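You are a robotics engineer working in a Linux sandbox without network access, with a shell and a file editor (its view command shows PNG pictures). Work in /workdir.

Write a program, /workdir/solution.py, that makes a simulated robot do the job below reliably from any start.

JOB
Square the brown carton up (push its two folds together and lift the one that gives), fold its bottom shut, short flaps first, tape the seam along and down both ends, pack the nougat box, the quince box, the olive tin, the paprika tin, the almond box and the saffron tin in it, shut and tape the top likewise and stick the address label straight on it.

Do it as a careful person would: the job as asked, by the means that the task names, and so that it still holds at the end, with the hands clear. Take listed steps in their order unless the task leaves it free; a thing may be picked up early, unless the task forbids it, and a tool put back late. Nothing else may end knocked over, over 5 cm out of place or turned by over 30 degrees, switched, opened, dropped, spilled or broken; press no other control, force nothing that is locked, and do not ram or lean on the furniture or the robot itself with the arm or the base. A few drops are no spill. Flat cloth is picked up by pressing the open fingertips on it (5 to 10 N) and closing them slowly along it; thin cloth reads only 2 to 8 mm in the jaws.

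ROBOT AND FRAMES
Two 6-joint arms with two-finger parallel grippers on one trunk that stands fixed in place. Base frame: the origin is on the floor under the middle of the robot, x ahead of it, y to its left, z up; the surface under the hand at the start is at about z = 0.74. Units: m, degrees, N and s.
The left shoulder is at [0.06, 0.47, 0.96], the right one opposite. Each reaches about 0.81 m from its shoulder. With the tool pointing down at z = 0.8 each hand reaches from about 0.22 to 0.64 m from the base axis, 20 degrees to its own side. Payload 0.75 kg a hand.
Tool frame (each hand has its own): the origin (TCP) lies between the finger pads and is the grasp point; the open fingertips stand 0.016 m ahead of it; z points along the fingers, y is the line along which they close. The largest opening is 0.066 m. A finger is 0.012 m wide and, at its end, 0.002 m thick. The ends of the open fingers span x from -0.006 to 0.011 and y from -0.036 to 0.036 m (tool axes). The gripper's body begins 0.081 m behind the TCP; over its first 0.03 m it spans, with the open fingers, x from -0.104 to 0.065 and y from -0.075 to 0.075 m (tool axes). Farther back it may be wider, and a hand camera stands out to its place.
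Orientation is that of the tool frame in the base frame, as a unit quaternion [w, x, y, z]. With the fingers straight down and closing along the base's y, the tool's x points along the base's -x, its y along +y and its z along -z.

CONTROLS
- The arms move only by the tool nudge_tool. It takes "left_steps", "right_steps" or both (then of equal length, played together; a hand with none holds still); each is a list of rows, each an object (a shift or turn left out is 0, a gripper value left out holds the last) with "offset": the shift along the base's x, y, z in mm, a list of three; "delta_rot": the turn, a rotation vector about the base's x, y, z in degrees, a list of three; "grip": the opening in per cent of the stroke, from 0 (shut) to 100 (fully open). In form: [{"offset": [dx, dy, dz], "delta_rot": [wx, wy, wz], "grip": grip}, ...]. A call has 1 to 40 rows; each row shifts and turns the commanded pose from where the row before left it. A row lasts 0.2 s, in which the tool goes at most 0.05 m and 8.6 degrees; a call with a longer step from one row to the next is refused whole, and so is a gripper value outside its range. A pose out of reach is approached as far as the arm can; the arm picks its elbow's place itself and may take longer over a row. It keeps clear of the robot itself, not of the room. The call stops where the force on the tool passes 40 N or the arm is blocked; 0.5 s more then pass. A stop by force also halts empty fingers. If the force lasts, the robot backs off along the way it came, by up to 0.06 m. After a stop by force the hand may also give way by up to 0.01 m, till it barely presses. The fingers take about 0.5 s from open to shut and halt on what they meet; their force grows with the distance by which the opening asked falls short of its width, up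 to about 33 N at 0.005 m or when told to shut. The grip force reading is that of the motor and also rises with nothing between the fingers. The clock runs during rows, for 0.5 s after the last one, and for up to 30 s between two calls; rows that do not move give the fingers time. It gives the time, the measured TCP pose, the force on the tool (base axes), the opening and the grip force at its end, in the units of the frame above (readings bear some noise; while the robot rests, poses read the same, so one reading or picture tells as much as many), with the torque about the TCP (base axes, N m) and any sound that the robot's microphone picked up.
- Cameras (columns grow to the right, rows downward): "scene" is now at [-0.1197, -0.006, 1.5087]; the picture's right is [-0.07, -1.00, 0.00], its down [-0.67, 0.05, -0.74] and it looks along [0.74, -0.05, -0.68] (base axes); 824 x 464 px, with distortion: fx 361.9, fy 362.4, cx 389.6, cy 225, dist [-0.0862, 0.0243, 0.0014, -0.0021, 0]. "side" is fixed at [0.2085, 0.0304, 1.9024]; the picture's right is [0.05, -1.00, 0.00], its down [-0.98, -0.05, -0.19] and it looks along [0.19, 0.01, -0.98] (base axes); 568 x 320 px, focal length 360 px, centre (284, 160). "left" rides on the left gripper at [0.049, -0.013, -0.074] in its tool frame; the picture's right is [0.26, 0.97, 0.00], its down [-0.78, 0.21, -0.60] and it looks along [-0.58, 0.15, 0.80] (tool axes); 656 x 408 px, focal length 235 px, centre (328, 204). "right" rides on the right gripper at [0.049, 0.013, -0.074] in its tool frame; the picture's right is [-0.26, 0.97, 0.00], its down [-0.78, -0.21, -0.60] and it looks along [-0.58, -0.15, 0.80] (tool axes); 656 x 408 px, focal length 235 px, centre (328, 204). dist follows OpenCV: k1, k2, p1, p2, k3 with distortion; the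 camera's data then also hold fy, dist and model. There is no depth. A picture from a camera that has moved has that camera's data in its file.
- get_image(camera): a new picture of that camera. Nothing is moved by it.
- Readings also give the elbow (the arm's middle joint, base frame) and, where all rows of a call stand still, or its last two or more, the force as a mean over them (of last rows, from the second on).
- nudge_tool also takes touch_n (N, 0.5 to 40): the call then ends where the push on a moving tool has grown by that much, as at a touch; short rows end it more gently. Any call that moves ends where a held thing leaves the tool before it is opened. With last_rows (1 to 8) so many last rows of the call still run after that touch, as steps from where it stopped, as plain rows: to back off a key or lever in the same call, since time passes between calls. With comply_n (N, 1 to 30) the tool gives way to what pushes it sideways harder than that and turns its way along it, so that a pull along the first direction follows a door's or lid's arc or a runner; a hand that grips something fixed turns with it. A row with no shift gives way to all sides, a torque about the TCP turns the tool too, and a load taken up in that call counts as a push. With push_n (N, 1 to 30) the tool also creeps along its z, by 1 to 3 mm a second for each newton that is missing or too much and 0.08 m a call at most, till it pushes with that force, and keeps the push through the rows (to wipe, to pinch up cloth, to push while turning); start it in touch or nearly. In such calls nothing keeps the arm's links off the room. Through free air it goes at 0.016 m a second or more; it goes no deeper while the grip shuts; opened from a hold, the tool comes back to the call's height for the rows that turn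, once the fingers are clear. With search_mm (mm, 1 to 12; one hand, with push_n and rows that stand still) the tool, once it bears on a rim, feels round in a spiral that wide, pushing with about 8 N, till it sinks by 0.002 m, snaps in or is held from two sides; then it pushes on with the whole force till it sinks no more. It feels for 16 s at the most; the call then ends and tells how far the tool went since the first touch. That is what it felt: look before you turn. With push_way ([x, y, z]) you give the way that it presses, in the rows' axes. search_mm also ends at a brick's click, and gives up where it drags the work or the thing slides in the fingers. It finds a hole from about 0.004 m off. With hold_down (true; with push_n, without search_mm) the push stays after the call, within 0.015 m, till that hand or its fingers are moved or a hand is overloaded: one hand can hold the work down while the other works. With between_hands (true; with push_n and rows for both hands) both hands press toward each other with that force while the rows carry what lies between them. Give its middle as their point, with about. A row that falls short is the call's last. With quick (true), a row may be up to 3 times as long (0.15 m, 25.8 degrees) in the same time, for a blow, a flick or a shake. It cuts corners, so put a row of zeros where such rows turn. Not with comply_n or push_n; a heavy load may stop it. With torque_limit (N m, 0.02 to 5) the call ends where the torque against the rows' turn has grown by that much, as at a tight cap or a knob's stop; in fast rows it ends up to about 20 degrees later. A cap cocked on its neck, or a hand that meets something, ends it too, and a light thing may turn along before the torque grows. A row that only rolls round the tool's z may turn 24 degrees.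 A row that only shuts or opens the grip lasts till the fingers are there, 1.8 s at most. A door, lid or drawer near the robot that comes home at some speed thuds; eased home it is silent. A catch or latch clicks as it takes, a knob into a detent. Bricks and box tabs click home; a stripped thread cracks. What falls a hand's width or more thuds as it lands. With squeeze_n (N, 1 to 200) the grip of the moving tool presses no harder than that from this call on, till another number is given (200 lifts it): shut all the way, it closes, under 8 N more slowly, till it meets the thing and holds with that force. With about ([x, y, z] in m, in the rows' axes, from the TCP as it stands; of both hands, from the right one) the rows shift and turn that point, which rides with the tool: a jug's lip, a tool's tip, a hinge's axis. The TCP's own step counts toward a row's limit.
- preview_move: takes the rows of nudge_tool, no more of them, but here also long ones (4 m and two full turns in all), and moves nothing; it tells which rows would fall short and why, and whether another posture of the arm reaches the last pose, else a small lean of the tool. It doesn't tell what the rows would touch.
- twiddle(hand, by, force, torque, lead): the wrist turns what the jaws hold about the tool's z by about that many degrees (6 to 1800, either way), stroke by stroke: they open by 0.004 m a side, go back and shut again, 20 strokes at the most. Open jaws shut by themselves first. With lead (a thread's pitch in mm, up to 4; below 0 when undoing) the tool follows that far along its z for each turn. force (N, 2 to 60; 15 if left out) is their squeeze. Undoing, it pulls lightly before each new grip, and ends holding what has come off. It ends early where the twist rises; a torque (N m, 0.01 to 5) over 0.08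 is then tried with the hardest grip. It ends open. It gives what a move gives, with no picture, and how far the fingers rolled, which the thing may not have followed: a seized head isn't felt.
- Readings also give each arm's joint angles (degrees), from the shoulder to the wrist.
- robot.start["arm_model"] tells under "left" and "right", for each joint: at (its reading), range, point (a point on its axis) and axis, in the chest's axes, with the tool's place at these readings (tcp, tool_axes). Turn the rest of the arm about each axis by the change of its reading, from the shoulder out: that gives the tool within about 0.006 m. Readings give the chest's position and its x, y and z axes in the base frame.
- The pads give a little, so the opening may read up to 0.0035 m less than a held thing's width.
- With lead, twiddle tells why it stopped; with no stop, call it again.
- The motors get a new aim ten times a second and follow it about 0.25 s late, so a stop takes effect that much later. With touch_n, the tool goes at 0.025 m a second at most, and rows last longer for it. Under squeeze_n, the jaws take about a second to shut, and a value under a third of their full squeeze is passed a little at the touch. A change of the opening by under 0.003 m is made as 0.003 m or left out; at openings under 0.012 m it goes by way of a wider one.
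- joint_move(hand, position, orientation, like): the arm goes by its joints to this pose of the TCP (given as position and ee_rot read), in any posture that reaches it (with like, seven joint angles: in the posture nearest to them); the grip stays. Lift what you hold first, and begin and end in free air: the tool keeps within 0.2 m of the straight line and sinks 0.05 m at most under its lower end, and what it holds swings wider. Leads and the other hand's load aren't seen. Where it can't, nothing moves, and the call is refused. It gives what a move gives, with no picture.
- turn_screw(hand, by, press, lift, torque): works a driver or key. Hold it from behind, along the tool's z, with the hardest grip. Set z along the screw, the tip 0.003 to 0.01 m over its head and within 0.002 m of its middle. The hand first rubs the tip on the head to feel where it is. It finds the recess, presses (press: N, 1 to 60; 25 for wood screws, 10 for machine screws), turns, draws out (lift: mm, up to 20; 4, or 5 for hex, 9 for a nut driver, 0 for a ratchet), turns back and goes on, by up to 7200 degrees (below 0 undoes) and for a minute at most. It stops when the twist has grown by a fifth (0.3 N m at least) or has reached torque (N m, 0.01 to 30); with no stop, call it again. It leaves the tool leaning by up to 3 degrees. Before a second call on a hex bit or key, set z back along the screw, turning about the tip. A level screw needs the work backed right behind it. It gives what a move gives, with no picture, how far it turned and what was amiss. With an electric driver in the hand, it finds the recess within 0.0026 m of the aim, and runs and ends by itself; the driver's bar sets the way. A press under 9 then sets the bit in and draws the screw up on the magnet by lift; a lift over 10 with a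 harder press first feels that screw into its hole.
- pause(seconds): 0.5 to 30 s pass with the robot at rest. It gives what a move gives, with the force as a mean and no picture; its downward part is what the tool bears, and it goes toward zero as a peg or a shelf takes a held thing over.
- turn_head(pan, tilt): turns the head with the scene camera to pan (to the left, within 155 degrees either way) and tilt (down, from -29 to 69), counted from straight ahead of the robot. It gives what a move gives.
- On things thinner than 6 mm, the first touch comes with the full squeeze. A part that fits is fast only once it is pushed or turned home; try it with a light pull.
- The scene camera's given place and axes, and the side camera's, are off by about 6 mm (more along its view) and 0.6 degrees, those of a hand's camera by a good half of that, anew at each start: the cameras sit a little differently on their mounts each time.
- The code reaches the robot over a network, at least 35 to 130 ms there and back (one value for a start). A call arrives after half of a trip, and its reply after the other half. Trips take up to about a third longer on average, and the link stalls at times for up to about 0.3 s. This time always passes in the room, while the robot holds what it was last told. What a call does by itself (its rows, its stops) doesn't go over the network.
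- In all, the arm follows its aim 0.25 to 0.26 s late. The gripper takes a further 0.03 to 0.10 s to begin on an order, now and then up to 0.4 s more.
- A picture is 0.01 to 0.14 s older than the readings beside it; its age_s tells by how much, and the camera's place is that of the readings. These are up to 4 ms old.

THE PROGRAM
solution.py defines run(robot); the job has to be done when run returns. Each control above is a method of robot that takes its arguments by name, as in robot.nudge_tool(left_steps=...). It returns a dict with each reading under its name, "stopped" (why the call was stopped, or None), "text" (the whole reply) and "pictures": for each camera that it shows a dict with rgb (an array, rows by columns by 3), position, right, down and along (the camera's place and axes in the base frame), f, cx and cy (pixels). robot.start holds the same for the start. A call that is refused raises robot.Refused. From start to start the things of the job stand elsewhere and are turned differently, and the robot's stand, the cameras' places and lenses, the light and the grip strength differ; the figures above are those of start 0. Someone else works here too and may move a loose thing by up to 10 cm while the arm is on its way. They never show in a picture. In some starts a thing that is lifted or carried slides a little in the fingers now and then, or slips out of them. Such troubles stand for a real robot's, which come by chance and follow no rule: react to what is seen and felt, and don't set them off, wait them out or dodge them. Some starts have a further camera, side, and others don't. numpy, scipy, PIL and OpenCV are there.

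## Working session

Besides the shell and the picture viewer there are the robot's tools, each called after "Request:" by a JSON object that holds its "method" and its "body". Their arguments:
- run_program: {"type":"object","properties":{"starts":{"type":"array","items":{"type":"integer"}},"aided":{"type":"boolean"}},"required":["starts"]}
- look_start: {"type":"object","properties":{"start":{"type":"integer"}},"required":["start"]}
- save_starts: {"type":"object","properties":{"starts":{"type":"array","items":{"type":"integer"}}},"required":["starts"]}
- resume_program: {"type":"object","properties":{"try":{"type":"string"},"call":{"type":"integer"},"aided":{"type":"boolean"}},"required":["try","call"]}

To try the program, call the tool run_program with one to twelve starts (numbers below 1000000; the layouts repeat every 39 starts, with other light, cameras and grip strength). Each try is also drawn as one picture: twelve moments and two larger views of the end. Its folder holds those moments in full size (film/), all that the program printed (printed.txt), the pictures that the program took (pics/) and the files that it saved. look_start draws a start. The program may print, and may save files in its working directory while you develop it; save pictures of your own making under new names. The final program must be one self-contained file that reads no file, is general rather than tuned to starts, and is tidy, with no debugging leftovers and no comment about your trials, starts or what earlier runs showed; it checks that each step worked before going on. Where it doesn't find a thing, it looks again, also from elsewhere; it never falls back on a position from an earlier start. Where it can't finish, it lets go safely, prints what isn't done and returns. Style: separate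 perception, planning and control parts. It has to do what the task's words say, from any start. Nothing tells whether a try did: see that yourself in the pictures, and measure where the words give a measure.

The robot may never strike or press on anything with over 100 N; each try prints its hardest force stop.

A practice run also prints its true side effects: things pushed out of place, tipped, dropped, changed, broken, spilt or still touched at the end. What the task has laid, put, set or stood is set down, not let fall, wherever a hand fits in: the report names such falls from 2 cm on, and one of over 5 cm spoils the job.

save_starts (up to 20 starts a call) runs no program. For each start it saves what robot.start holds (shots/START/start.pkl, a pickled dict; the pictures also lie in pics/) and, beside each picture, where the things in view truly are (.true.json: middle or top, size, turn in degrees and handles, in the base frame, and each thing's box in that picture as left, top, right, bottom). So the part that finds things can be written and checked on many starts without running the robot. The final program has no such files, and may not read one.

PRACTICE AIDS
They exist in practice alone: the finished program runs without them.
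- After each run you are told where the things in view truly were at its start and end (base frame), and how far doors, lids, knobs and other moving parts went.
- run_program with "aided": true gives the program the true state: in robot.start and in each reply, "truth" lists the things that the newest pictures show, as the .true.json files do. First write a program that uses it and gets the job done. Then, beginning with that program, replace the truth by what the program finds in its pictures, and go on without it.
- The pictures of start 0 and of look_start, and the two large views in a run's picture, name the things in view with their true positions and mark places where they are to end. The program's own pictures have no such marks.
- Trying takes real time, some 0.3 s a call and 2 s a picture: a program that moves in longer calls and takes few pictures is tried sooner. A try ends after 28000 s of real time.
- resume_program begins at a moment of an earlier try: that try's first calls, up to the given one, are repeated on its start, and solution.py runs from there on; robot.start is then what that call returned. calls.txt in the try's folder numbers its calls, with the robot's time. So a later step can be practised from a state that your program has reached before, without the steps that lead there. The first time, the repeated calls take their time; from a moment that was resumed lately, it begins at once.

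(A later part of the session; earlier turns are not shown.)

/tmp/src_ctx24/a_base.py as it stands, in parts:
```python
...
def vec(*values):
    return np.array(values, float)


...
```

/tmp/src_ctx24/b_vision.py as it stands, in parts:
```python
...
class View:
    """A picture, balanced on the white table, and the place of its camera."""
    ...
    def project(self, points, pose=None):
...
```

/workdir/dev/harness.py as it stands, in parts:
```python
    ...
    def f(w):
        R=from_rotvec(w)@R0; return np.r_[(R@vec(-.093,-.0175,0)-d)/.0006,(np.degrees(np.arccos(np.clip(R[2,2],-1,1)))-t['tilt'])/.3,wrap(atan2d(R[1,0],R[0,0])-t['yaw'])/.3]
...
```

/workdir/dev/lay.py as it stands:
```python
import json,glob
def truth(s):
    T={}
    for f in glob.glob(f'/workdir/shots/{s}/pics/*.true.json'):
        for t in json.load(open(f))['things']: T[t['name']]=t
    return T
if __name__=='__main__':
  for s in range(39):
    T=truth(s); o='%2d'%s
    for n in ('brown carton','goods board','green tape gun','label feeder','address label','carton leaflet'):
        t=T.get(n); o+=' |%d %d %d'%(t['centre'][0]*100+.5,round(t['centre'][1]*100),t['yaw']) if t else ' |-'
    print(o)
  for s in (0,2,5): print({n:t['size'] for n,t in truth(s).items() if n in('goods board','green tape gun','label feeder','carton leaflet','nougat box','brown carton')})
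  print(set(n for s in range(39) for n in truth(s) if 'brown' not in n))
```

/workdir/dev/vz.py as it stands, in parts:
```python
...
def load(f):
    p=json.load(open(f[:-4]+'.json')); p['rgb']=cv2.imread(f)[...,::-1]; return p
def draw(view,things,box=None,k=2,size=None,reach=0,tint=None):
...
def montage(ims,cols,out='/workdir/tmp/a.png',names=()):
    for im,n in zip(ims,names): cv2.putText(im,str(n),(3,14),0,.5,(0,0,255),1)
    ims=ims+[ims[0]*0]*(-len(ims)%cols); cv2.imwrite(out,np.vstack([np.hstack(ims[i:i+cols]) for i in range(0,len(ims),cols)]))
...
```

View /workdir/tmp/a.png

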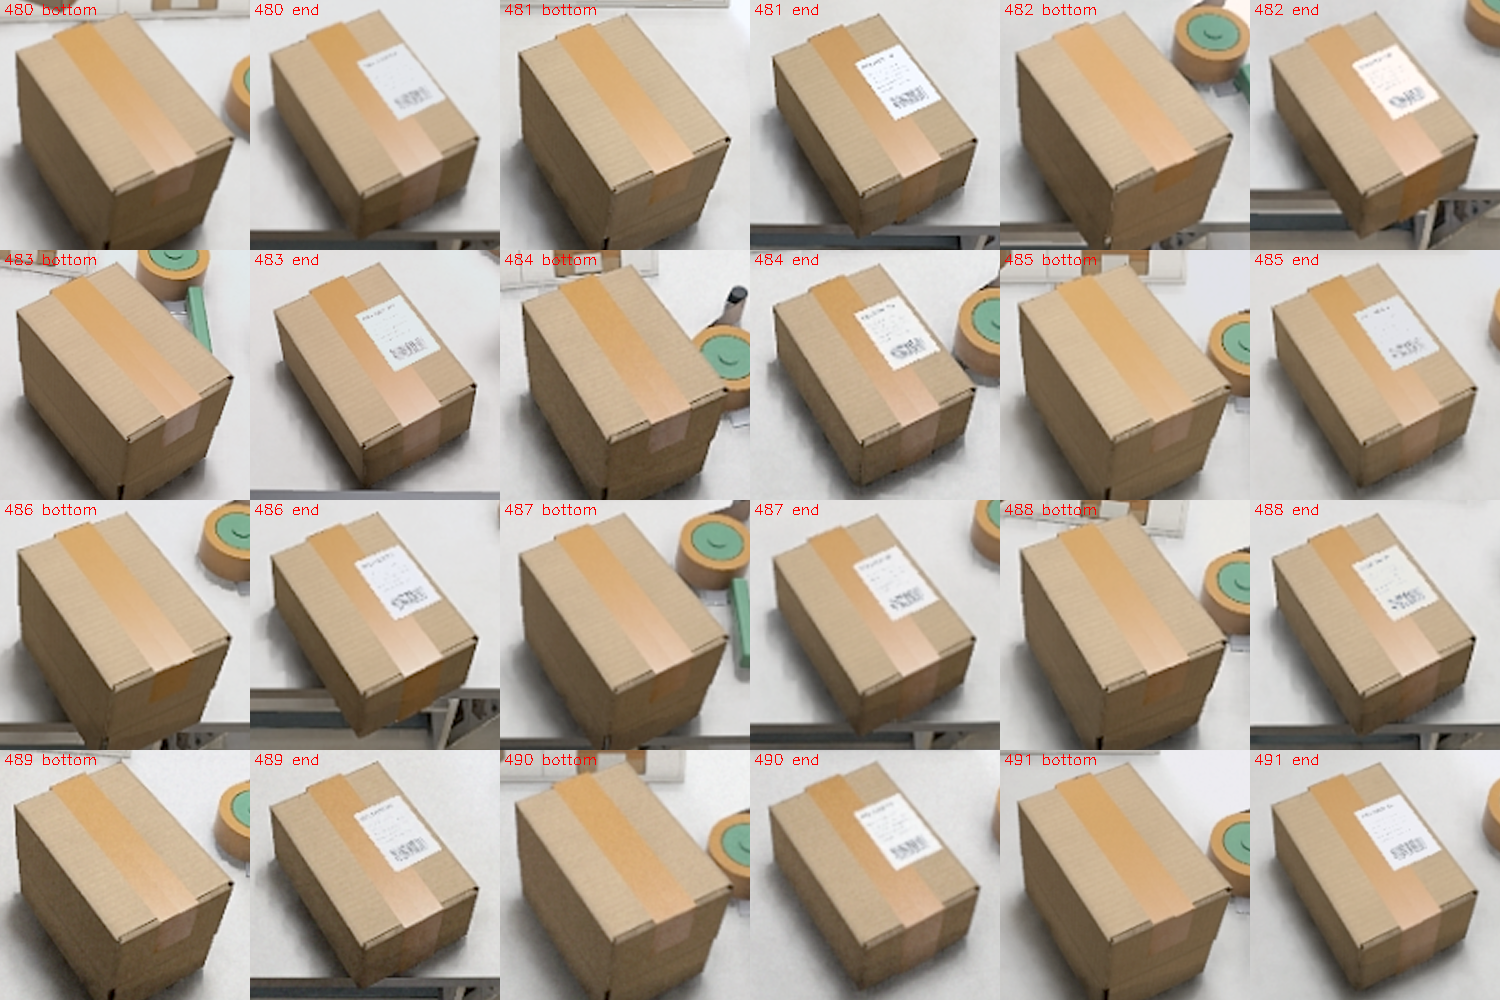

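```bash
cd /workdir && export PYTHONPATH=dev:tmp:$PYTHONPATH OMP_NUM_THREADS=1 && sed -n 760,800p src/g_job.py && for s in 480 481 482 483 484 485 486 487 488 489 490 491; do echo -n "$s "; ls runs/135_start$s/pics/*.png | sed 's/.*\///' | sort -n | sed 's/[0-9]*_//; s/\(.\).*/\1/' | tr -d '\n' | cut -c22-; echo; done | grep .
```

```text
        strokes = self.line_up(lambda: {h: [splaying(self.carton, h)] for h in HANDS}, self.see_carton, both(0.03))
        self.follow(strokes, 1, 2)
        self.body.settle(*HANDS)
        self.work(strokes, 2, 11)
        self.body.insist(*HANDS)
        self.hold(4)
        self.work(strokes, 11, -1, step=0.012)
        self.follow(strokes, -1)
        self.note_carton(self.carton.with_flaps({LEFT: -73, RIGHT: -73}))
        self.park(*HANDS)
        self.see_carton({LEFT: (-110, 20), RIGHT: (-110, 20)})

    def take_goods(self, name):
        width = 2 * self.goods[name].half[1]
        strokes = self.line_up(lambda: {"left": picking(name, self.goods[name])}, lambda: self.see_goods(name),
                               {"left": min(width + 0.018, 0.066)}, but=(name,))
        self.follow(strokes, 1, 2)
        self.body.settle("left")
        if self.see_goods(name) > MOVED:
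            self.follow(strokes, 0, 1)
            raise Slipped(f"the {name} has been moved")
        self.follow(strokes, 2, 3, step=0.012)
        self.grasp(strokes, 10, goods_load(name, self.goods[name].half))
        del self.room.things[name]
        self.follow(strokes, 3, step=0.02)

    def stow(self, name):
        """If its own spot is blocked, it goes onto the lowest pile."""
        half, arm = self.goods[name].half, self.arms["left"]
        for spot in [STOWAGE[name][0]] * 2 + [STOWAGE["nougat box"][0]] * 2:
            strokes = self.line_up(lambda: {"left": [stowing(name, half, self.carton, spot, self.piles)]}, self.see_carton, {"left": None})
            self.body.settle("left")
            self.follow(strokes, 1, 2, step=0.02)
            self.work(strokes, 2, 4, step=0.01)
            if norm(arm.pose.p - strokes["left"][3][0].p) < 0.012 or arm.pose.p[2] < self.carton.top[2] - 0.025:
                self.release("left", 2 * half[1] + 0.008)
                self.follow(strokes, 4, step=0.02)
                self.piles[spot] += 2 * half[2]
                return
            self.follow(strokes, 5, step=0.02)
        raise Failure(f"the {name} does not go in")
480 ssrsssssssssssssssssssssssssssssssssssssssrssrlssssssssllsllssllllslllsllslllsllssssssssssssssssssssssssssrssrlrrsss
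481 ssrsssssssssssssssssssssssssrssrlssssssssllsllslllsllslllsllssssssssssssssssssssrssrlrrsss
482 ssrsssssssssssssssssssssssssssrssrlssssssssssllsllslllsllslllslllssssssssssssssssssssrssrlrrsss
483 ssrsrsssssssssssssssssssssssssssssssssrssrlssssssssllsllslllsllslllslllsssssssssssssssssssrssrlrrssssssssr
484 ssrsrsssssssssssssssssssssssssssssssssrssrlssssssssllsllsllsllssllllsllslllsssssssssssssssssssssrssrlrrsss
485 ssrssssssssssssssssssssssssssrssrlssssssssllssllllsllslllsllslllslllssssssssssssssssssssrssrlrrsss
486 ssrsssssssssssssssssssssssssrssrlssssssssllsllsllsllslllslllsssssssssssssssssssssrssrlrrsss
487 ssrsssssssssssssssssssssssssssrssrlssssssssllsllsllsllsllsllslllllsssssssssssssssssssssrssrlrrsss
488 ssrssssssssssssssssssssssssssssssssssssrssrlssssssssllsllsllsllsllslllsssssssssssssssssssssrssrlrrsss
489 ssrssssssssssssssssssssssssssssssrssrlssssssssllsllsllsllsllslllsslllllsssssssssssssssssssssssrssrlrrsss
490 ssrssssssssssssssssssssssssssssrssrlssssssssssllsllsllsllsllsllsssssssssssssssssssssrssrlrrsss
491 ssrsssssssssssssssssssssssssssssssssssssrssrlssssssssllsllslllsllslllsllsssssssssssssssssssssrssrlrrsss
```

```bash
cd /workdir && export PYTHONPATH=dev:tmp:$PYTHONPATH OMP_NUM_THREADS=1 && cat > tmp/e5.py <<'E'
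from vz import *
import re
ims=[];names=[]
for d in sorted(glob.glob('/workdir/runs/%s*'%sys.argv[1])):
    F=sorted(glob.glob(d+'/pics/*.png'),key=lambda f:int(f.split('/')[-1].split('_')[0])); F=[f for f in F if 'side' not in f]; s=''.join(f.split('_')[-1][0] for f in F)
    I=[m.end()-1 for m in re.finditer('lls',s) if m.start()>30]
    for i in ([I[2],I[4]] if d[-3:] in sys.argv[2:] else [])+[I[-1]+1]:
        w=View('scene',load(F[i])); u=w.project(vec(.42,.12,.79)); ims.append(draw(w,[],box=(u[0]-150,u[1]-75,u[0]+150,u[1]+75),size=(380,190))); names.append(d[-3:])
montage(ims,4,names=names)
E
python3 tmp/e5.py 135 482 485
```

```text
(no output)
```

View /workdir/tmp/a.png

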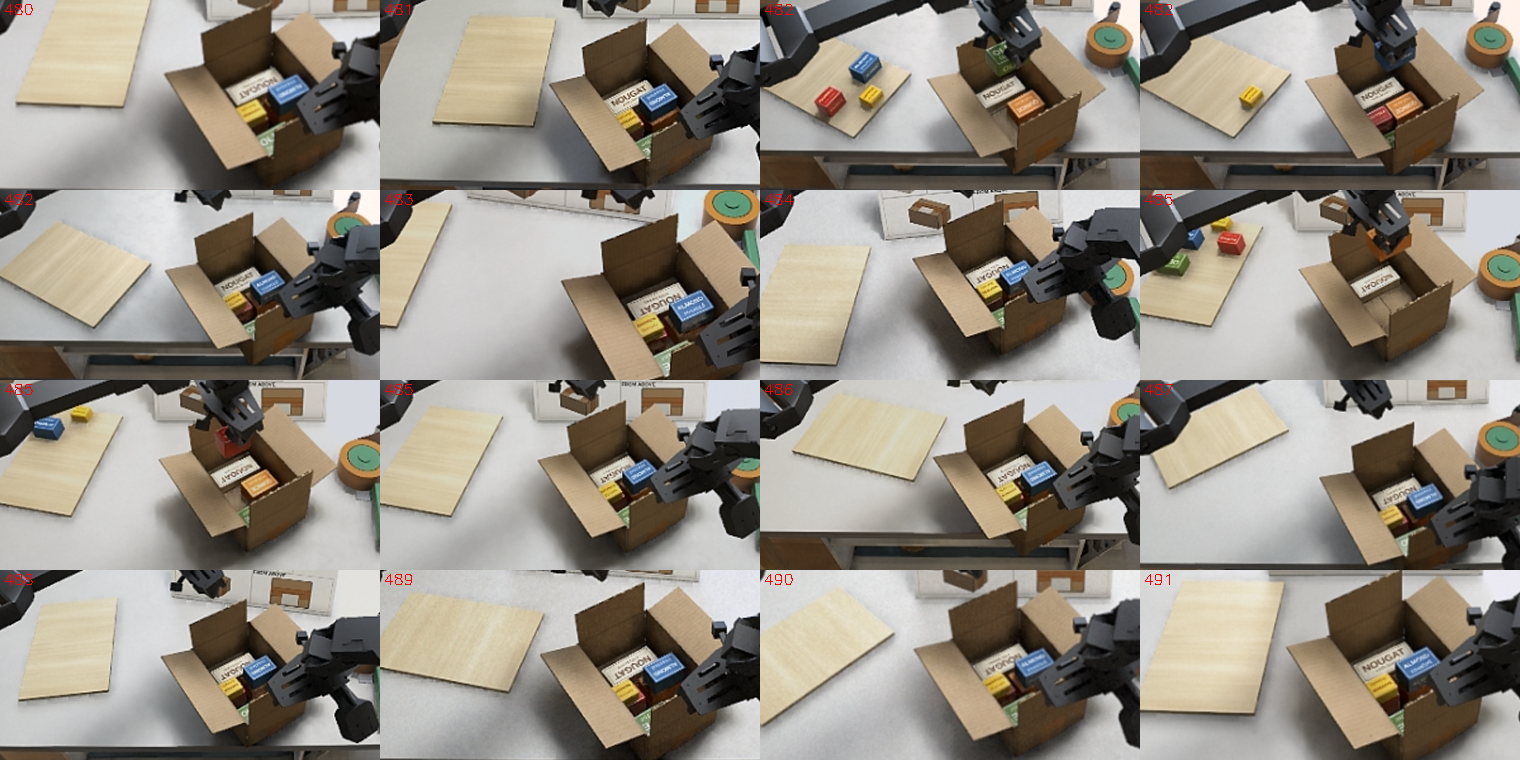

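Request:
{"method": "run_program", "body": {"starts": [492,493,494,495,496,497,498,499,500,501,502,503], "aided": false}}

```text
start 492: the program ran to its end; ended at 1160 s after 549 calls; force stops 0; side effects: none; picture: runs/136_start492/film.png
truly, at the start (base frame, m): nougat box middle [0.472, 0.355, 0.762], turned 107.0 degrees; brown carton inside top [0.419, 0.029, 0.813], turned -105.0 degrees; quince box middle [0.564, 0.328, 0.767], turned 107.0 degrees; olive tin middle [0.533, 0.428, 0.765], turned 107.0 degrees; paprika tin middle [0.643, 0.342, 0.77], turned 107.0 degrees; almond box middle [0.61, 0.451, 0.768], turned 107.0 degrees; saffron tin middle [0.688, 0.416, 0.762], turned 107.0 degrees; address label middle [0.52, -0.506, 0.815], turned -77.0 degrees; brown carton back bottom flap middle [0.342, -0.095, 0.751], turned to 0.0 degrees (shut 90.0, open 0.0); brown carton front bottom flap middle [0.379, 0.04, 0.742], turned to 0.0 degrees (shut 90.0, open 0.0); brown carton left bottom flap middle [0.392, 0.073, 0.748], turned to 0.0 degrees (shut 90.0, open 0.0); brown carton back wall middle [0.423, -0.117, 0.751], turned to 178.0 degrees (shut 90.0, open 0.0); brown carton left wall middle [0.469, 0.052, 0.748], turned to 2.0 degrees (shut 90.0, open 0.0); brown carton back top flap middle [0.504, -0.139, 0.751], turned to 0.0 degrees (shut 90.0, open 0.0); brown carton front top flap middle [0.54, -0.004, 0.742], turned to 0.0 degrees (shut 90.0, open 0.0); brown carton left top flap middle [0.546, 0.031, 0.748], turned to 0.0 degrees (shut 90.0, open 0.0)
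truly, at the end (base frame, m): brown carton middle [0.332, 0.017, 0.79], turned 29.0 degrees; nougat box middle [0.419, -0.022, 0.759], turned 119.0 degrees; brown carton inside top [0.367, -0.046, 0.748], turned 29.0 degrees; quince box middle [0.381, -0.073, 0.76], turned 118.0 degrees; olive tin middle [0.304, -0.049, 0.762], turned -57.0 degrees; paprika tin middle [0.35, -0.014, 0.763], turned 119.0 degrees; almond box middle [0.384, -0.071, 0.795], turned 119.0 degrees; saffron tin middle [0.349, -0.008, 0.795], turned 125.0 degrees; address label middle [0.384, -0.075, 0.84], turned -62.0 degrees; label feeder middle [0.557, -0.497, 0.777], turned -77.0 degrees; green tape gun middle [0.508, -0.321, 0.769], turned 0.0 degrees; goods board middle [0.568, 0.384, 0.745], turned 107.0 degrees
truly, parts that move: brown carton back bottom flap turns from 90 (shut) to 0 (open) degrees: 0 at the start, -9 to 90.6 on the way, 90 at the end; brown carton front bottom flap turns from 90 (shut) to 0 (open) degrees: 0 at the start, -1.4 to 90.6 on the way, 90 at the end; brown carton left bottom flap turns from 90 (shut) to 0 (open) degrees: 0 at the start, 0 to 140.7 on the way, 89.7 at the end; brown carton back wall turns from 90 (shut) to 0 (open) degrees: 178 at the start, 45 to 178 on the way, 90.3 at the end; brown carton left wall turns from 90 (shut) to 0 (open) degrees: 2 at the start, 2 to 135 on the way, 89.7 at the end; brown carton back top flap turns from 90 (shut) to 0 (open) degrees: 0 at the start, -123.4 to 90.7 on the way, 90.6 at the end; brown carton front top flap turns from 90 (shut) to 0 (open) degrees: 0 at the start, -121.7 to 90.7 on the way, 90.5 at the end; brown carton left top flap turns from 90 (shut) to 0 (open) degrees: 0 at the start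, 0 to 139.3 on the way, 93 at the end

start 493: the program ran to its end; ended at 1088 s after 522 calls; force stops 0; side effects: pc olive was dropped, not set down; picture: runs/136_start493/film.png
truly, at the start (base frame, m): brown carton middle [0.436, 0.08, 0.742], turned -72.0 degrees; nougat box middle [0.423, 0.276, 0.762], turned 176.0 degrees; brown carton inside top [0.396, 0.067, 0.813], turned -72.0 degrees; quince box middle [0.48, 0.353, 0.767], turned 176.0 degrees; olive tin middle [0.376, 0.359, 0.765], turned 176.0 degrees; paprika tin middle [0.494, 0.432, 0.77], turned 176.0 degrees; almond box middle [0.381, 0.439, 0.768], turned 176.0 degrees; saffron tin middle [0.441, 0.499, 0.762], turned 176.0 degrees; address label middle [0.406, -0.44, 0.815], turned -113.0 degrees; brown carton front bottom flap middle [0.356, 0.054, 0.742], turned to 0.0 degrees (shut 90.0, open 0.0); brown carton left bottom flap middle [0.349, 0.089, 0.748], turned to 0.0 degrees (shut 90.0, open 0.0); brown carton back bottom flap middle [0.399, -0.079, 0.751], turned to 0.0 degrees (shut 90.0, open 0.0); brown carton left wall middle [0.426, 0.113, 0.748], turned to 2.0 degrees (shut 90.0, open 0.0); brown carton back wall middle [0.478, -0.054, 0.751], turned to 178.0 degrees (shut 90.0, open 0.0); brown carton left top flap middle [0.502, 0.137, 0.748], turned to 0.0 degrees (shut 90.0, open 0.0); brown carton front top flap middle [0.516, 0.105, 0.742], turned to 0.0 degrees (shut 90.0, open 0.0)
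truly, at the end (base frame, m): brown carton middle [0.377, 0.08, 0.79], turned 25.0 degrees; nougat box middle [0.466, 0.031, 0.759], turned -65.0 degrees; brown carton inside top [0.406, 0.014, 0.748], turned 25.0 degrees; quince box middle [0.425, -0.018, 0.76], turned -64.0 degrees; olive tin middle [0.378, 0.051, 0.76], turned -155.0 degrees; paprika tin middle [0.392, 0.015, 0.795], turned 119.0 degrees; almond box middle [0.462, 0.038, 0.789], turned 116.0 degrees; saffron tin middle [0.389, 0.058, 0.798], turned -61.0 degrees; address label middle [0.406, -0.44, 0.815], turned -113.0 degrees; label feeder middle [0.441, -0.455, 0.777], turned -113.0 degrees; goods board middle [0.429, 0.376, 0.745], turned 176.0 degrees; green tape gun middle [0.439, -0.248, 0.769], turned 7.0 degrees; brown carton front top flap middle [0.363, 0.11, 0.849], turned to -72.3 degrees (shut 90.0, open 0.0)
truly, parts that move: brown carton front bottom flap turns from 90 (shut) to 0 (open) degrees: 0 at the start, -1.4 to 90.7 on the way, 90.3 at the end; brown carton left bottom flap turns from 90 (shut) to 0 (open) degrees: 0 at the start, 0 to 139.1 on the way, 89.7 at the end; brown carton back bottom flap turns from 90 (shut) to 0 (open) degrees: 0 at the start, -9.4 to 90.6 on the way, 90.3 at the end; brown carton left wall turns from 90 (shut) to 0 (open) degrees: 2 at the start, 2 to 135 on the way, 89.4 at the end; brown carton back wall turns from 90 (shut) to 0 (open) degrees: 178 at the start, 45 to 178 on the way, 90.6 at the end; brown carton left top flap turns from 90 (shut) to 0 (open) degrees: 0 at the start, 0 to 138.9 on the way, 83.9 at the end; brown carton front top flap turns from 90 (shut) to 0 (open) degrees: 0 at the start, -123.9 to 1.8 on the way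, -72.3 at the end; brown carton back top flap turns from 90 (shut) to 0 (open) degrees: 0 at the start, -126.8 to 0.4 on the way, -73.7 at the end
Stopped because the short flaps do not stay folded. Not done: folding the top shut, taping the top, sticking the label on, putting the tape gun back.

start 494: the program ran to its end; ended at 1137 s after 580 calls; force stops 0; side effects: none; picture: runs/136_start494/film.png
truly, at the start (base frame, m): brown carton middle [0.415, -0.015, 0.742], turned -118.0 degrees; nougat box middle [0.374, 0.409, 0.762], turned 22.0 degrees; brown carton inside top [0.377, 0.005, 0.813], turned -118.0 degrees; quince box middle [0.355, 0.315, 0.767], turned 22.0 degrees; olive tin middle [0.452, 0.353, 0.765], turned 22.0 degrees; paprika tin middle [0.375, 0.237, 0.77], turned 22.0 degrees; almond box middle [0.481, 0.279, 0.768], turned 22.0 degrees; saffron tin middle [0.452, 0.198, 0.762], turned 22.0 degrees; address label middle [0.451, -0.516, 0.815], turned -111.0 degrees; brown carton back wall middle [0.349, -0.138, 0.751], turned to 178.0 degrees (shut 90.0, open 0.0); brown carton back bottom flap middle [0.275, -0.098, 0.751], turned to 0.0 degrees (shut 90.0, open 0.0); brown carton front bottom flap middle [0.341, 0.025, 0.742], turned to 0.0 degrees (shut 90.0, open 0.0); brown carton left bottom flap middle [0.361, 0.054, 0.748], turned to 0.0 degrees (shut 90.0, open 0.0); brown carton left wall middle [0.431, 0.016, 0.748], turned to 2.0 degrees (shut 90.0, open 0.0); brown carton back top flap middle [0.423, -0.177, 0.751], turned to 0.0 degrees (shut 90.0, open 0.0); brown carton front top flap middle [0.489, -0.054, 0.742], turned to 0.0 degrees (shut 90.0, open 0.0)
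truly, at the end (base frame, m): brown carton middle [0.335, 0.019, 0.79], turned 30.0 degrees; nougat box middle [0.425, -0.019, 0.759], turned 118.0 degrees; brown carton inside top [0.371, -0.043, 0.748], turned 30.0 degrees; quince box middle [0.385, -0.067, 0.76], turned 120.0 degrees; olive tin middle [0.307, -0.053, 0.762], turned 118.0 degrees; paprika tin middle [0.353, -0.009, 0.763], turned -59.0 degrees; almond box middle [0.386, -0.069, 0.795], turned -62.0 degrees; saffron tin middle [0.353, -0.006, 0.795], turned -59.0 degrees; address label middle [0.393, -0.074, 0.84], turned -61.0 degrees; label feeder middle [0.486, -0.53, 0.777], turned -111.0 degrees; green tape gun middle [0.439, -0.353, 0.769], turned -10.0 degrees; goods board middle [0.411, 0.316, 0.745], turned 22.0 degrees
truly, parts that move: brown carton back wall turns from 90 (shut) to 0 (open) degrees: 178 at the start, 45 to 178 on the way, 90.1 at the end; brown carton back bottom flap turns from 90 (shut) to 0 (open) degrees: 0 at the start, -8.5 to 90.5 on the way, 90 at the end; brown carton front bottom flap turns from 90 (shut) to 0 (open) degrees: 0 at the start, -2.3 to 90.5 on the way, 90 at the end; brown carton left bottom flap turns from 90 (shut) to 0 (open) degrees: 0 at the start, 0 to 138 on the way, 89.7 at the end; brown carton left wall turns from 90 (shut) to 0 (open) degrees: 2 at the start, 2 to 135 on the way, 89.9 at the end; brown carton back top flap turns from 90 (shut) to 0 (open) degrees: 0 at the start, -125.6 to 91 on the way, 90.8 at the end; brown carton front top flap turns from 90 (shut) to 0 (open) degrees: 0 at the start, -124.1 to 91 on the way, 90.8 at the end; brown carton left top flap turns from 90 (shut) to 0 (open) degrees: 0 at the start,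 -0.1 to 139.6 on the way, 96.5 at the end

start 495: the program ran to its end; ended at 1120 s after 572 calls; force stops 0; side effects: none; picture: runs/136_start495/film.png
truly, at the start (base frame, m): brown carton middle [0.45, 0.071, 0.742], turned -116.0 degrees; nougat box middle [0.587, 0.325, 0.762], turned -128.0 degrees; brown carton inside top [0.412, 0.089, 0.813], turned -116.0 degrees; quince box middle [0.556, 0.415, 0.767], turned -128.0 degrees; olive tin middle [0.492, 0.334, 0.765], turned -128.0 degrees; paprika tin middle [0.499, 0.473, 0.77], turned -128.0 degrees; almond box middle [0.429, 0.383, 0.768], turned -128.0 degrees; saffron tin middle [0.414, 0.467, 0.762], turned -128.0 degrees; address label middle [0.504, -0.504, 0.815], turned -96.0 degrees; brown carton back bottom flap middle [0.313, -0.019, 0.751], turned to 0.0 degrees (shut 90.0, open 0.0); brown carton back wall middle [0.389, -0.055, 0.751], turned to 178.0 degrees (shut 90.0, open 0.0); brown carton front bottom flap middle [0.374, 0.107, 0.742], turned to 0.0 degrees (shut 90.0, open 0.0); brown carton left bottom flap middle [0.393, 0.137, 0.748], turned to 0.0 degrees (shut 90.0, open 0.0); brown carton back top flap middle [0.464, -0.092, 0.751], turned to 0.0 degrees (shut 90.0, open 0.0); brown carton left wall middle [0.465, 0.102, 0.748], turned to 2.0 degrees (shut 90.0, open 0.0); brown carton front top flap middle [0.525, 0.034, 0.742], turned to 0.0 degrees (shut 90.0, open 0.0)
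truly, at the end (base frame, m): brown carton middle [0.331, 0.016, 0.79], turned 29.0 degrees; nougat box middle [0.421, -0.023, 0.759], turned -61.0 degrees; brown carton inside top [0.366, -0.048, 0.748], turned 29.0 degrees; quince box middle [0.381, -0.072, 0.76], turned 118.0 degrees; olive tin middle [0.305, -0.051, 0.762], turned -58.0 degrees; paprika tin middle [0.348, -0.012, 0.763], turned -61.0 degrees; almond box middle [0.381, -0.074, 0.795], turned 117.0 degrees; saffron tin middle [0.349, -0.006, 0.795], turned -62.0 degrees; address label middle [0.384, -0.076, 0.84], turned -62.0 degrees; label feeder middle [0.541, -0.508, 0.777], turned -96.0 degrees; goods board middle [0.508, 0.387, 0.745], turned -128.0 degrees; green tape gun middle [0.465, -0.315, 0.769], turned 12.0 degrees
truly, parts that move: brown carton back bottom flap turns from 90 (shut) to 0 (open) degrees: 0 at the start, -10.2 to 90.4 on the way, 90 at the end; brown carton back wall turns from 90 (shut) to 0 (open) degrees: 178 at the start, 45 to 178 on the way, 90.7 at the end; brown carton front bottom flap turns from 90 (shut) to 0 (open) degrees: 0 at the start, -2.3 to 90.5 on the way, 90 at the end; brown carton left bottom flap turns from 90 (shut) to 0 (open) degrees: 0 at the start, 0 to 139.5 on the way, 89.7 at the end; brown carton back top flap turns from 90 (shut) to 0 (open) degrees: 0 at the start, -124.4 to 90.5 on the way, 90.4 at the end; brown carton left wall turns from 90 (shut) to 0 (open) degrees: 2 at the start, 2 to 135 on the way, 89.3 at the end; brown carton front top flap turns from 90 (shut) to 0 (open) degrees: 0 at the start, -122.3 to 90.5 on the way, 90.4 at the end; brown carton left top flap turns from 90 (shut) to 0 (open) degrees: 0 at the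 start, 0 to 139.4 on the way, 91.2 at the end

start 496: the program ran to its end; ended at 1342 s after 681 calls; force stops 0; side effects: none; picture: runs/136_start496/film.png
truly, at the start (base frame, m): brown carton middle [0.454, 0.007, 0.742], turned -97.0 degrees; nougat box middle [0.536, 0.252, 0.762], turned -131.0 degrees; brown carton inside top [0.412, 0.012, 0.813], turned -97.0 degrees; quince box middle [0.509, 0.344, 0.767], turned -131.0 degrees; olive tin middle [0.442, 0.265, 0.765], turned -131.0 degrees; paprika tin middle [0.455, 0.403, 0.77], turned -131.0 degrees; almond box middle [0.381, 0.317, 0.768], turned -131.0 degrees; saffron tin middle [0.37, 0.402, 0.762], turned -131.0 degrees; address label middle [0.519, -0.491, 0.815], turned -79.0 degrees; brown carton back bottom flap middle [0.354, -0.123, 0.751], turned to 0.0 degrees (shut 90.0, open 0.0); brown carton back wall middle [0.438, -0.132, 0.751], turned to 178.0 degrees (shut 90.0, open 0.0); brown carton front bottom flap middle [0.37, 0.016, 0.742], turned to 0.0 degrees (shut 90.0, open 0.0); brown carton left bottom flap middle [0.378, 0.051, 0.748], turned to 0.0 degrees (shut 90.0, open 0.0); brown carton left wall middle [0.458, 0.042, 0.748], turned to 2.0 degrees (shut 90.0, open 0.0); brown carton back top flap middle [0.521, -0.142, 0.751], turned to 0.0 degrees (shut 90.0, open 0.0); brown carton front top flap middle [0.537, -0.003, 0.742], turned to 0.0 degrees (shut 90.0, open 0.0)
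truly, at the end (base frame, m): brown carton middle [0.334, 0.016, 0.79], turned 29.0 degrees; nougat box middle [0.426, -0.022, 0.759], turned -63.0 degrees; brown carton inside top [0.369, -0.047, 0.748], turned 29.0 degrees; quince box middle [0.387, -0.076, 0.76], turned 118.0 degrees; olive tin middle [0.312, -0.053, 0.762], turned -62.0 degrees; paprika tin middle [0.35, -0.01, 0.763], turned -62.0 degrees; almond box middle [0.387, -0.073, 0.795], turned -60.0 degrees; saffron tin middle [0.352, -0.007, 0.795], turned -61.0 degrees; address label middle [0.386, -0.08, 0.84], turned -61.0 degrees; label feeder middle [0.557, -0.484, 0.777], turned -79.0 degrees; goods board middle [0.46, 0.317, 0.745], turned -131.0 degrees; green tape gun middle [0.457, -0.312, 0.769], turned 8.0 degrees
truly, parts that move: brown carton back bottom flap turns from 90 (shut) to 0 (open) degrees: 0 at the start, -10.5 to 90.4 on the way, 90 at the end; brown carton back wall turns from 90 (shut) to 0 (open) degrees: 178 at the start, 45 to 178 on the way, 90.9 at the end; brown carton front bottom flap turns from 90 (shut) to 0 (open) degrees: 0 at the start, -2.1 to 90.4 on the way, 90 at the end; brown carton left bottom flap turns from 90 (shut) to 0 (open) degrees: 0 at the start, 0 to 138.7 on the way, 89.7 at the end; brown carton left wall turns from 90 (shut) to 0 (open) degrees: 2 at the start, 2 to 135 on the way, 89.1 at the end; brown carton back top flap turns from 90 (shut) to 0 (open) degrees: 0 at the start, -126.4 to 90.6 on the way, 90.5 at the end; brown carton front top flap turns from 90 (shut) to 0 (open) degrees: 0 at the start, -126.3 to 90.5 on the way, 90.4 at the end; brown carton left top flap turns from 90 (shut) to 0 (open) degrees: 0 at the start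, 0 to 139.7 on the way, 91.7 at the end

start 497: the program ran to its end; ended at 1288 s after 655 calls; force stops 0; side effects: none; picture: runs/136_start497/film.png
truly, at the start (base frame, m): nougat box middle [0.623, 0.414, 0.762], turned -105.0 degrees; brown carton inside top [0.391, 0.166, 0.813], turned -120.0 degrees; quince box middle [0.559, 0.485, 0.767], turned -105.0 degrees; olive tin middle [0.532, 0.384, 0.765], turned -105.0 degrees; paprika tin middle [0.484, 0.515, 0.77], turned -105.0 degrees; almond box middle [0.455, 0.405, 0.768], turned -105.0 degrees; saffron tin middle [0.407, 0.476, 0.762], turned -105.0 degrees; address label middle [0.448, -0.465, 0.815], turned -58.0 degrees; brown carton back bottom flap middle [0.285, 0.065, 0.751], turned to 0.0 degrees (shut 90.0, open 0.0); brown carton back wall middle [0.358, 0.023, 0.751], turned to 178.0 degrees (shut 90.0, open 0.0); brown carton back top flap middle [0.431, -0.018, 0.751], turned to 0.0 degrees (shut 90.0, open 0.0); brown carton front bottom flap middle [0.354, 0.186, 0.742], turned to 0.0 degrees (shut 90.0, open 0.0); brown carton left bottom flap middle [0.375, 0.215, 0.748], turned to 0.0 degrees (shut 90.0, open 0.0); brown carton left wall middle [0.445, 0.175, 0.748], turned to 2.0 degrees (shut 90.0, open 0.0); brown carton front top flap middle [0.5, 0.103, 0.742], turned to 0.0 degrees (shut 90.0, open 0.0); brown carton left top flap middle [0.514, 0.136, 0.748], turned to 0.0 degrees (shut 90.0, open 0.0)
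truly, at the end (base frame, m): brown carton middle [0.344, 0.014, 0.79], turned 28.0 degrees; nougat box middle [0.433, -0.025, 0.759], turned -63.0 degrees; brown carton inside top [0.377, -0.05, 0.748], turned 28.0 degrees; quince box middle [0.392, -0.076, 0.76], turned 117.0 degrees; olive tin middle [0.321, -0.058, 0.762], turned -62.0 degrees; paprika tin middle [0.363, -0.016, 0.763], turned -63.0 degrees; almond box middle [0.393, -0.075, 0.795], turned 117.0 degrees; saffron tin middle [0.361, -0.014, 0.795], turned -62.0 degrees; address label middle [0.394, -0.079, 0.84], turned -63.0 degrees; label feeder middle [0.48, -0.445, 0.777], turned -58.0 degrees; goods board middle [0.526, 0.44, 0.745], turned -105.0 degrees; green tape gun middle [0.43, -0.268, 0.769], turned -3.0 degrees
truly, parts that move: brown carton back bottom flap turns from 90 (shut) to 0 (open) degrees: 0 at the start, -9.1 to 90.8 on the way, 90 at the end; brown carton back wall turns from 90 (shut) to 0 (open) degrees: 178 at the start, 45 to 178 on the way, 90.2 at the end; brown carton back top flap turns from 90 (shut) to 0 (open) degrees: 0 at the start, -127.1 to 90.6 on the way, 90.5 at the end; brown carton front bottom flap turns from 90 (shut) to 0 (open) degrees: 0 at the start, -1.4 to 90.7 on the way, 90 at the end; brown carton left bottom flap turns from 90 (shut) to 0 (open) degrees: 0 at the start, 0 to 141.3 on the way, 89.7 at the end; brown carton left wall turns from 90 (shut) to 0 (open) degrees: 2 at the start, 2 to 135 on the way, 89.8 at the end; brown carton front top flap turns from 90 (shut) to 0 (open) degrees: 0 at the start, -124.2 to 90.6 on the way, 90.5 at the end; brown carton left top flap turns from 90 (shut) to 0 (open) degrees: 0 at the start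, 0 to 138.3 on the way, 91.9 at the end

start 498: the program ran to its end; ended at 1156 s after 598 calls; force stops 0; side effects: none; picture: runs/136_start498/film.png
truly, at the start (base frame, m): brown carton middle [0.424, 0.042, 0.742], turned -87.0 degrees; nougat box middle [0.422, 0.376, 0.762], turned 100.0 degrees; brown carton inside top [0.382, 0.04, 0.813], turned -87.0 degrees; quince box middle [0.51, 0.339, 0.767], turned 100.0 degrees; olive tin middle [0.491, 0.442, 0.765], turned 100.0 degrees; paprika tin middle [0.591, 0.344, 0.77], turned 100.0 degrees; almond box middle [0.57, 0.456, 0.768], turned 100.0 degrees; saffron tin middle [0.643, 0.411, 0.762], turned 100.0 degrees; address label middle [0.529, -0.506, 0.815], turned -99.0 degrees; brown carton back bottom flap middle [0.347, -0.102, 0.751], turned to 0.0 degrees (shut 90.0, open 0.0); brown carton back wall middle [0.431, -0.098, 0.751], turned to 178.0 degrees (shut 90.0, open 0.0); brown carton front bottom flap middle [0.34, 0.038, 0.742], turned to 0.0 degrees (shut 90.0, open 0.0); brown carton left bottom flap middle [0.342, 0.073, 0.748], turned to 0.0 degrees (shut 90.0, open 0.0); goods board middle [0.52, 0.394, 0.745], turned 100.0 degrees; brown carton left wall middle [0.422, 0.077, 0.748], turned to 2.0 degrees (shut 90.0, open 0.0); brown carton back top flap middle [0.515, -0.094, 0.751], turned to 0.0 degrees (shut 90.0, open 0.0)
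truly, at the end (base frame, m): brown carton middle [0.331, 0.017, 0.79], turned 30.0 degrees; nougat box middle [0.422, -0.023, 0.759], turned 119.0 degrees; brown carton inside top [0.366, -0.046, 0.748], turned 30.0 degrees; quince box middle [0.382, -0.071, 0.76], turned 120.0 degrees; olive tin middle [0.305, -0.053, 0.762], turned 123.0 degrees; paprika tin middle [0.349, -0.012, 0.763], turned 119.0 degrees; almond box middle [0.382, -0.072, 0.795], turned -60.0 degrees; saffron tin middle [0.346, -0.008, 0.795], turned 120.0 degrees; address label middle [0.386, -0.075, 0.84], turned -61.0 degrees; goods board middle [0.52, 0.394, 0.745], turned 100.0 degrees; label feeder middle [0.567, -0.512, 0.777], turned -99.0 degrees; green tape gun middle [0.493, -0.305, 0.769], turned 3.0 degrees
truly, parts that move: brown carton back bottom flap turns from 90 (shut) to 0 (open) degrees: 0 at the start, -9.9 to 90.6 on the way, 90 at the end; brown carton back wall turns from 90 (shut) to 0 (open) degrees: 178 at the start, 45 to 178 on the way, 90.5 at the end; brown carton front bottom flap turns from 90 (shut) to 0 (open) degrees: 0 at the start, -3.5 to 90.7 on the way, 90 at the end; brown carton left bottom flap turns from 90 (shut) to 0 (open) degrees: 0 at the start, 0 to 139.5 on the way, 89.7 at the end; brown carton left wall turns from 90 (shut) to 0 (open) degrees: 2 at the start, 2 to 135 on the way, 89.5 at the end; brown carton back top flap turns from 90 (shut) to 0 (open) degrees: 0 at the start, -126 to 90.7 on the way, 90.6 at the end; brown carton front top flap turns from 90 (shut) to 0 (open) degrees: 0 at the start, -123.3 to 90.7 on the way, 90.6 at the end; brown carton left top flap turns from 90 (shut) to 0 (open) degrees: 0 at the start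, 0 to 139.3 on the way, 93 at the end

start 499: the program ran to its end; ended at 1357 s after 694 calls; force stops 0; side effects: none; picture: runs/136_start499/film.png
truly, at the start (base frame, m): brown carton middle [0.349, 0.05, 0.742], turned -96.0 degrees; nougat box middle [0.519, 0.29, 0.762], turned -114.0 degrees; brown carton inside top [0.307, 0.055, 0.813], turned -96.0 degrees; quince box middle [0.467, 0.37, 0.767], turned -114.0 degrees; olive tin middle [0.425, 0.275, 0.765], turned -114.0 degrees; paprika tin middle [0.397, 0.411, 0.77], turned -114.0 degrees; almond box middle [0.352, 0.307, 0.768], turned -114.0 degrees; saffron tin middle [0.316, 0.384, 0.762], turned -114.0 degrees; address label middle [0.436, -0.511, 0.815], turned -53.0 degrees; brown carton front bottom flap middle [0.265, 0.059, 0.742], turned to 0.0 degrees (shut 90.0, open 0.0); brown carton back bottom flap middle [0.25, -0.08, 0.751], turned to 0.0 degrees (shut 90.0, open 0.0); goods board middle [0.428, 0.33, 0.745], turned -114.0 degrees; brown carton left bottom flap middle [0.273, 0.094, 0.748], turned to 0.0 degrees (shut 90.0, open 0.0); brown carton back wall middle [0.333, -0.089, 0.751], turned to 178.0 degrees (shut 90.0, open 0.0); brown carton left wall middle [0.352, 0.085, 0.748], turned to 2.0 degrees (shut 90.0, open 0.0); brown carton front top flap middle [0.432, 0.041, 0.742], turned to 0.0 degrees (shut 90.0, open 0.0)
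truly, at the end (base frame, m): brown carton middle [0.338, 0.02, 0.79], turned 29.0 degrees; nougat box middle [0.424, -0.015, 0.759], turned -60.0 degrees; brown carton inside top [0.372, -0.043, 0.748], turned 29.0 degrees; quince box middle [0.388, -0.066, 0.76], turned 118.0 degrees; olive tin middle [0.31, -0.054, 0.762], turned -61.0 degrees; paprika tin middle [0.356, -0.008, 0.763], turned -63.0 degrees; almond box middle [0.386, -0.069, 0.795], turned 117.0 degrees; saffron tin middle [0.355, -0.003, 0.795], turned -61.0 degrees; address label middle [0.393, -0.071, 0.84], turned -62.0 degrees; label feeder middle [0.467, -0.488, 0.777], turned -53.0 degrees; goods board middle [0.428, 0.33, 0.745], turned -114.0 degrees; green tape gun middle [0.449, -0.28, 0.769], turned 0.0 degrees
truly, parts that move: brown carton front bottom flap turns from 90 (shut) to 0 (open) degrees: 0 at the start, -2.8 to 90.6 on the way, 90 at the end; brown carton back bottom flap turns from 90 (shut) to 0 (open) degrees: 0 at the start, -10.5 to 90.6 on the way, 90 at the end; brown carton left bottom flap turns from 90 (shut) to 0 (open) degrees: 0 at the start, 0 to 140.8 on the way, 89.7 at the end; brown carton back wall turns from 90 (shut) to 0 (open) degrees: 178 at the start, 45 to 178 on the way, 90.3 at the end; brown carton left wall turns from 90 (shut) to 0 (open) degrees: 2 at the start, 2 to 135 on the way, 89.7 at the end; brown carton front top flap turns from 90 (shut) to 0 (open) degrees: 0 at the start, -123.8 to 90.8 on the way, 90.7 at the end; brown carton back top flap turns from 90 (shut) to 0 (open) degrees: 0 at the start, -123.8 to 90.9 on the way, 90.7 at the end; brown carton left top flap turns from 90 (shut) to 0 (open) degrees: 0 at the start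, 0 to 139.1 on the way, 94.8 at the end

start 500: the program ran to its end; ended at 1233 s after 610 calls; force stops 0; side effects: none; picture: runs/136_start500/film.png
truly, at the start (base frame, m): brown carton middle [0.479, 0.063, 0.742], turned -112.0 degrees; nougat box middle [0.426, 0.433, 0.762], turned 61.0 degrees; brown carton inside top [0.44, 0.078, 0.813], turned -112.0 degrees; quince box middle [0.471, 0.349, 0.767], turned 61.0 degrees; olive tin middle [0.521, 0.44, 0.765], turned 61.0 degrees; paprika tin middle [0.537, 0.302, 0.77], turned 61.0 degrees; almond box middle [0.591, 0.402, 0.768], turned 61.0 degrees; saffron tin middle [0.62, 0.321, 0.762], turned 61.0 degrees; address label middle [0.469, -0.522, 0.815], turned -60.0 degrees; brown carton back bottom flap middle [0.349, -0.036, 0.751], turned to 0.0 degrees (shut 90.0, open 0.0); goods board middle [0.514, 0.385, 0.745], turned 61.0 degrees; brown carton back wall middle [0.427, -0.067, 0.751], turned to 178.0 degrees (shut 90.0, open 0.0); brown carton left bottom flap middle [0.418, 0.125, 0.748], turned to 0.0 degrees (shut 90.0, open 0.0); brown carton front bottom flap middle [0.401, 0.094, 0.742], turned to 0.0 degrees (shut 90.0, open 0.0); brown carton back top flap middle [0.505, -0.098, 0.751], turned to 0.0 degrees (shut 90.0, open 0.0); brown carton left wall middle [0.492, 0.095, 0.748], turned to 2.0 degrees (shut 90.0, open 0.0)
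truly, at the end (base frame, m): brown carton middle [0.337, 0.017, 0.79], turned 29.0 degrees; nougat box middle [0.427, -0.022, 0.759], turned 120.0 degrees; quince box middle [0.388, -0.068, 0.76], turned 119.0 degrees; olive tin middle [0.308, -0.053, 0.762], turned -61.0 degrees; paprika tin middle [0.354, -0.013, 0.763], turned 118.0 degrees; almond box middle [0.386, -0.07, 0.795], turned 120.0 degrees; saffron tin middle [0.353, -0.009, 0.795], turned -60.0 degrees; address label middle [0.392, -0.077, 0.84], turned -62.0 degrees; label feeder middle [0.502, -0.503, 0.777], turned -60.0 degrees; green tape gun middle [0.446, -0.327, 0.769], turned -5.0 degrees; goods board middle [0.514, 0.385, 0.745], turned 61.0 degrees
truly, parts that move: brown carton back bottom flap turns from 90 (shut) to 0 (open) degrees: 0 at the start, -9.7 to 90.5 on the way, 90 at the end; brown carton back wall turns from 90 (shut) to 0 (open) degrees: 178 at the start, 45 to 178 on the way, 90.1 at the end; brown carton left bottom flap turns from 90 (shut) to 0 (open) degrees: 0 at the start, 0 to 140.1 on the way, 89.7 at the end; brown carton front bottom flap turns from 90 (shut) to 0 (open) degrees: 0 at the start, -1.5 to 90.5 on the way, 90 at the end; brown carton back top flap turns from 90 (shut) to 0 (open) degrees: 0 at the start, -125.6 to 90.6 on the way, 90.5 at the end; brown carton left wall turns from 90 (shut) to 0 (open) degrees: 2 at the start, 2 to 135 on the way, 89.9 at the end; brown carton left top flap turns from 90 (shut) to 0 (open) degrees: 0 at the start, 0 to 139.4 on the way, 91.6 at the end; brown carton front top flap turns from 90 (shut) to 0 (open) degrees: 0 at the start, -122.1 to 90.5 on the way, 90.4 at the end

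start 501: the program ran to its end; ended at 1127 s after 548 calls; force stops 0; side effects: none; picture: runs/136_start501/film.png
truly, at the start (base frame, m): brown carton middle [0.389, 0.029, 0.742], turned -66.0 degrees; nougat box middle [0.495, 0.336, 0.762], turned -74.0 degrees; brown carton inside top [0.351, 0.012, 0.813], turned -66.0 degrees; quince box middle [0.404, 0.365, 0.767], turned -74.0 degrees; olive tin middle [0.432, 0.264, 0.765], turned -74.0 degrees; paprika tin middle [0.324, 0.353, 0.77], turned -74.0 degrees; almond box middle [0.355, 0.243, 0.768], turned -74.0 degrees; saffron tin middle [0.278, 0.281, 0.762], turned -74.0 degrees; address label middle [0.429, -0.508, 0.815], turned -92.0 degrees; brown carton back bottom flap middle [0.369, -0.133, 0.751], turned to 0.0 degrees (shut 90.0, open 0.0); brown carton front bottom flap middle [0.313, -0.005, 0.742], turned to 0.0 degrees (shut 90.0, open 0.0); brown carton left bottom flap middle [0.302, 0.029, 0.748], turned to 0.0 degrees (shut 90.0, open 0.0); brown carton back wall middle [0.446, -0.098, 0.751], turned to 178.0 degrees (shut 90.0, open 0.0); brown carton left wall middle [0.375, 0.061, 0.748], turned to 2.0 degrees (shut 90.0, open 0.0); brown carton back top flap middle [0.523, -0.064, 0.751], turned to 0.0 degrees (shut 90.0, open 0.0); brown carton front top flap middle [0.466, 0.063, 0.742], turned to 0.0 degrees (shut 90.0, open 0.0)
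truly, at the end (base frame, m): brown carton middle [0.327, 0.016, 0.79], turned 28.0 degrees; nougat box middle [0.414, -0.021, 0.759], turned 118.0 degrees; quince box middle [0.375, -0.073, 0.76], turned 117.0 degrees; olive tin middle [0.297, -0.051, 0.762], turned -61.0 degrees; paprika tin middle [0.345, -0.012, 0.763], turned -62.0 degrees; almond box middle [0.378, -0.073, 0.795], turned 117.0 degrees; saffron tin middle [0.34, -0.005, 0.795], turned 114.0 degrees; address label middle [0.383, -0.08, 0.84], turned -62.0 degrees; label feeder middle [0.467, -0.509, 0.777], turned -92.0 degrees; green tape gun middle [0.408, -0.326, 0.769], turned 3.0 degrees; goods board middle [0.399, 0.309, 0.745], turned -74.0 degrees
truly, parts that move: brown carton back bottom flap turns from 90 (shut) to 0 (open) degrees: 0 at the start, -8.8 to 90.6 on the way, 90 at the end; brown carton front bottom flap turns from 90 (shut) to 0 (open) degrees: 0 at the start, -3 to 90.6 on the way, 90 at the end; brown carton left bottom flap turns from 90 (shut) to 0 (open) degrees: 0 at the start, 0 to 138.3 on the way, 89.7 at the end; brown carton back wall turns from 90 (shut) to 0 (open) degrees: 178 at the start, 45 to 178 on the way, 90.5 at the end; brown carton left wall turns from 90 (shut) to 0 (open) degrees: 2 at the start, 2 to 135 on the way, 89.5 at the end; brown carton back top flap turns from 90 (shut) to 0 (open) degrees: 0 at the start, -125.4 to 90.6 on the way, 90.5 at the end; brown carton front top flap turns from 90 (shut) to 0 (open) degrees: 0 at the start, -125.1 to 90.6 on the way, 90.5 at the end; brown carton left top flap turns from 90 (shut) to 0 (open) degrees: 0 at the start, 0 to 139.6 on the way, 92.2 at the end

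start 502: the program ran to its end; ended at 1398 s after 686 calls; force stops 0; side effects: none; picture: runs/136_start502/film.png
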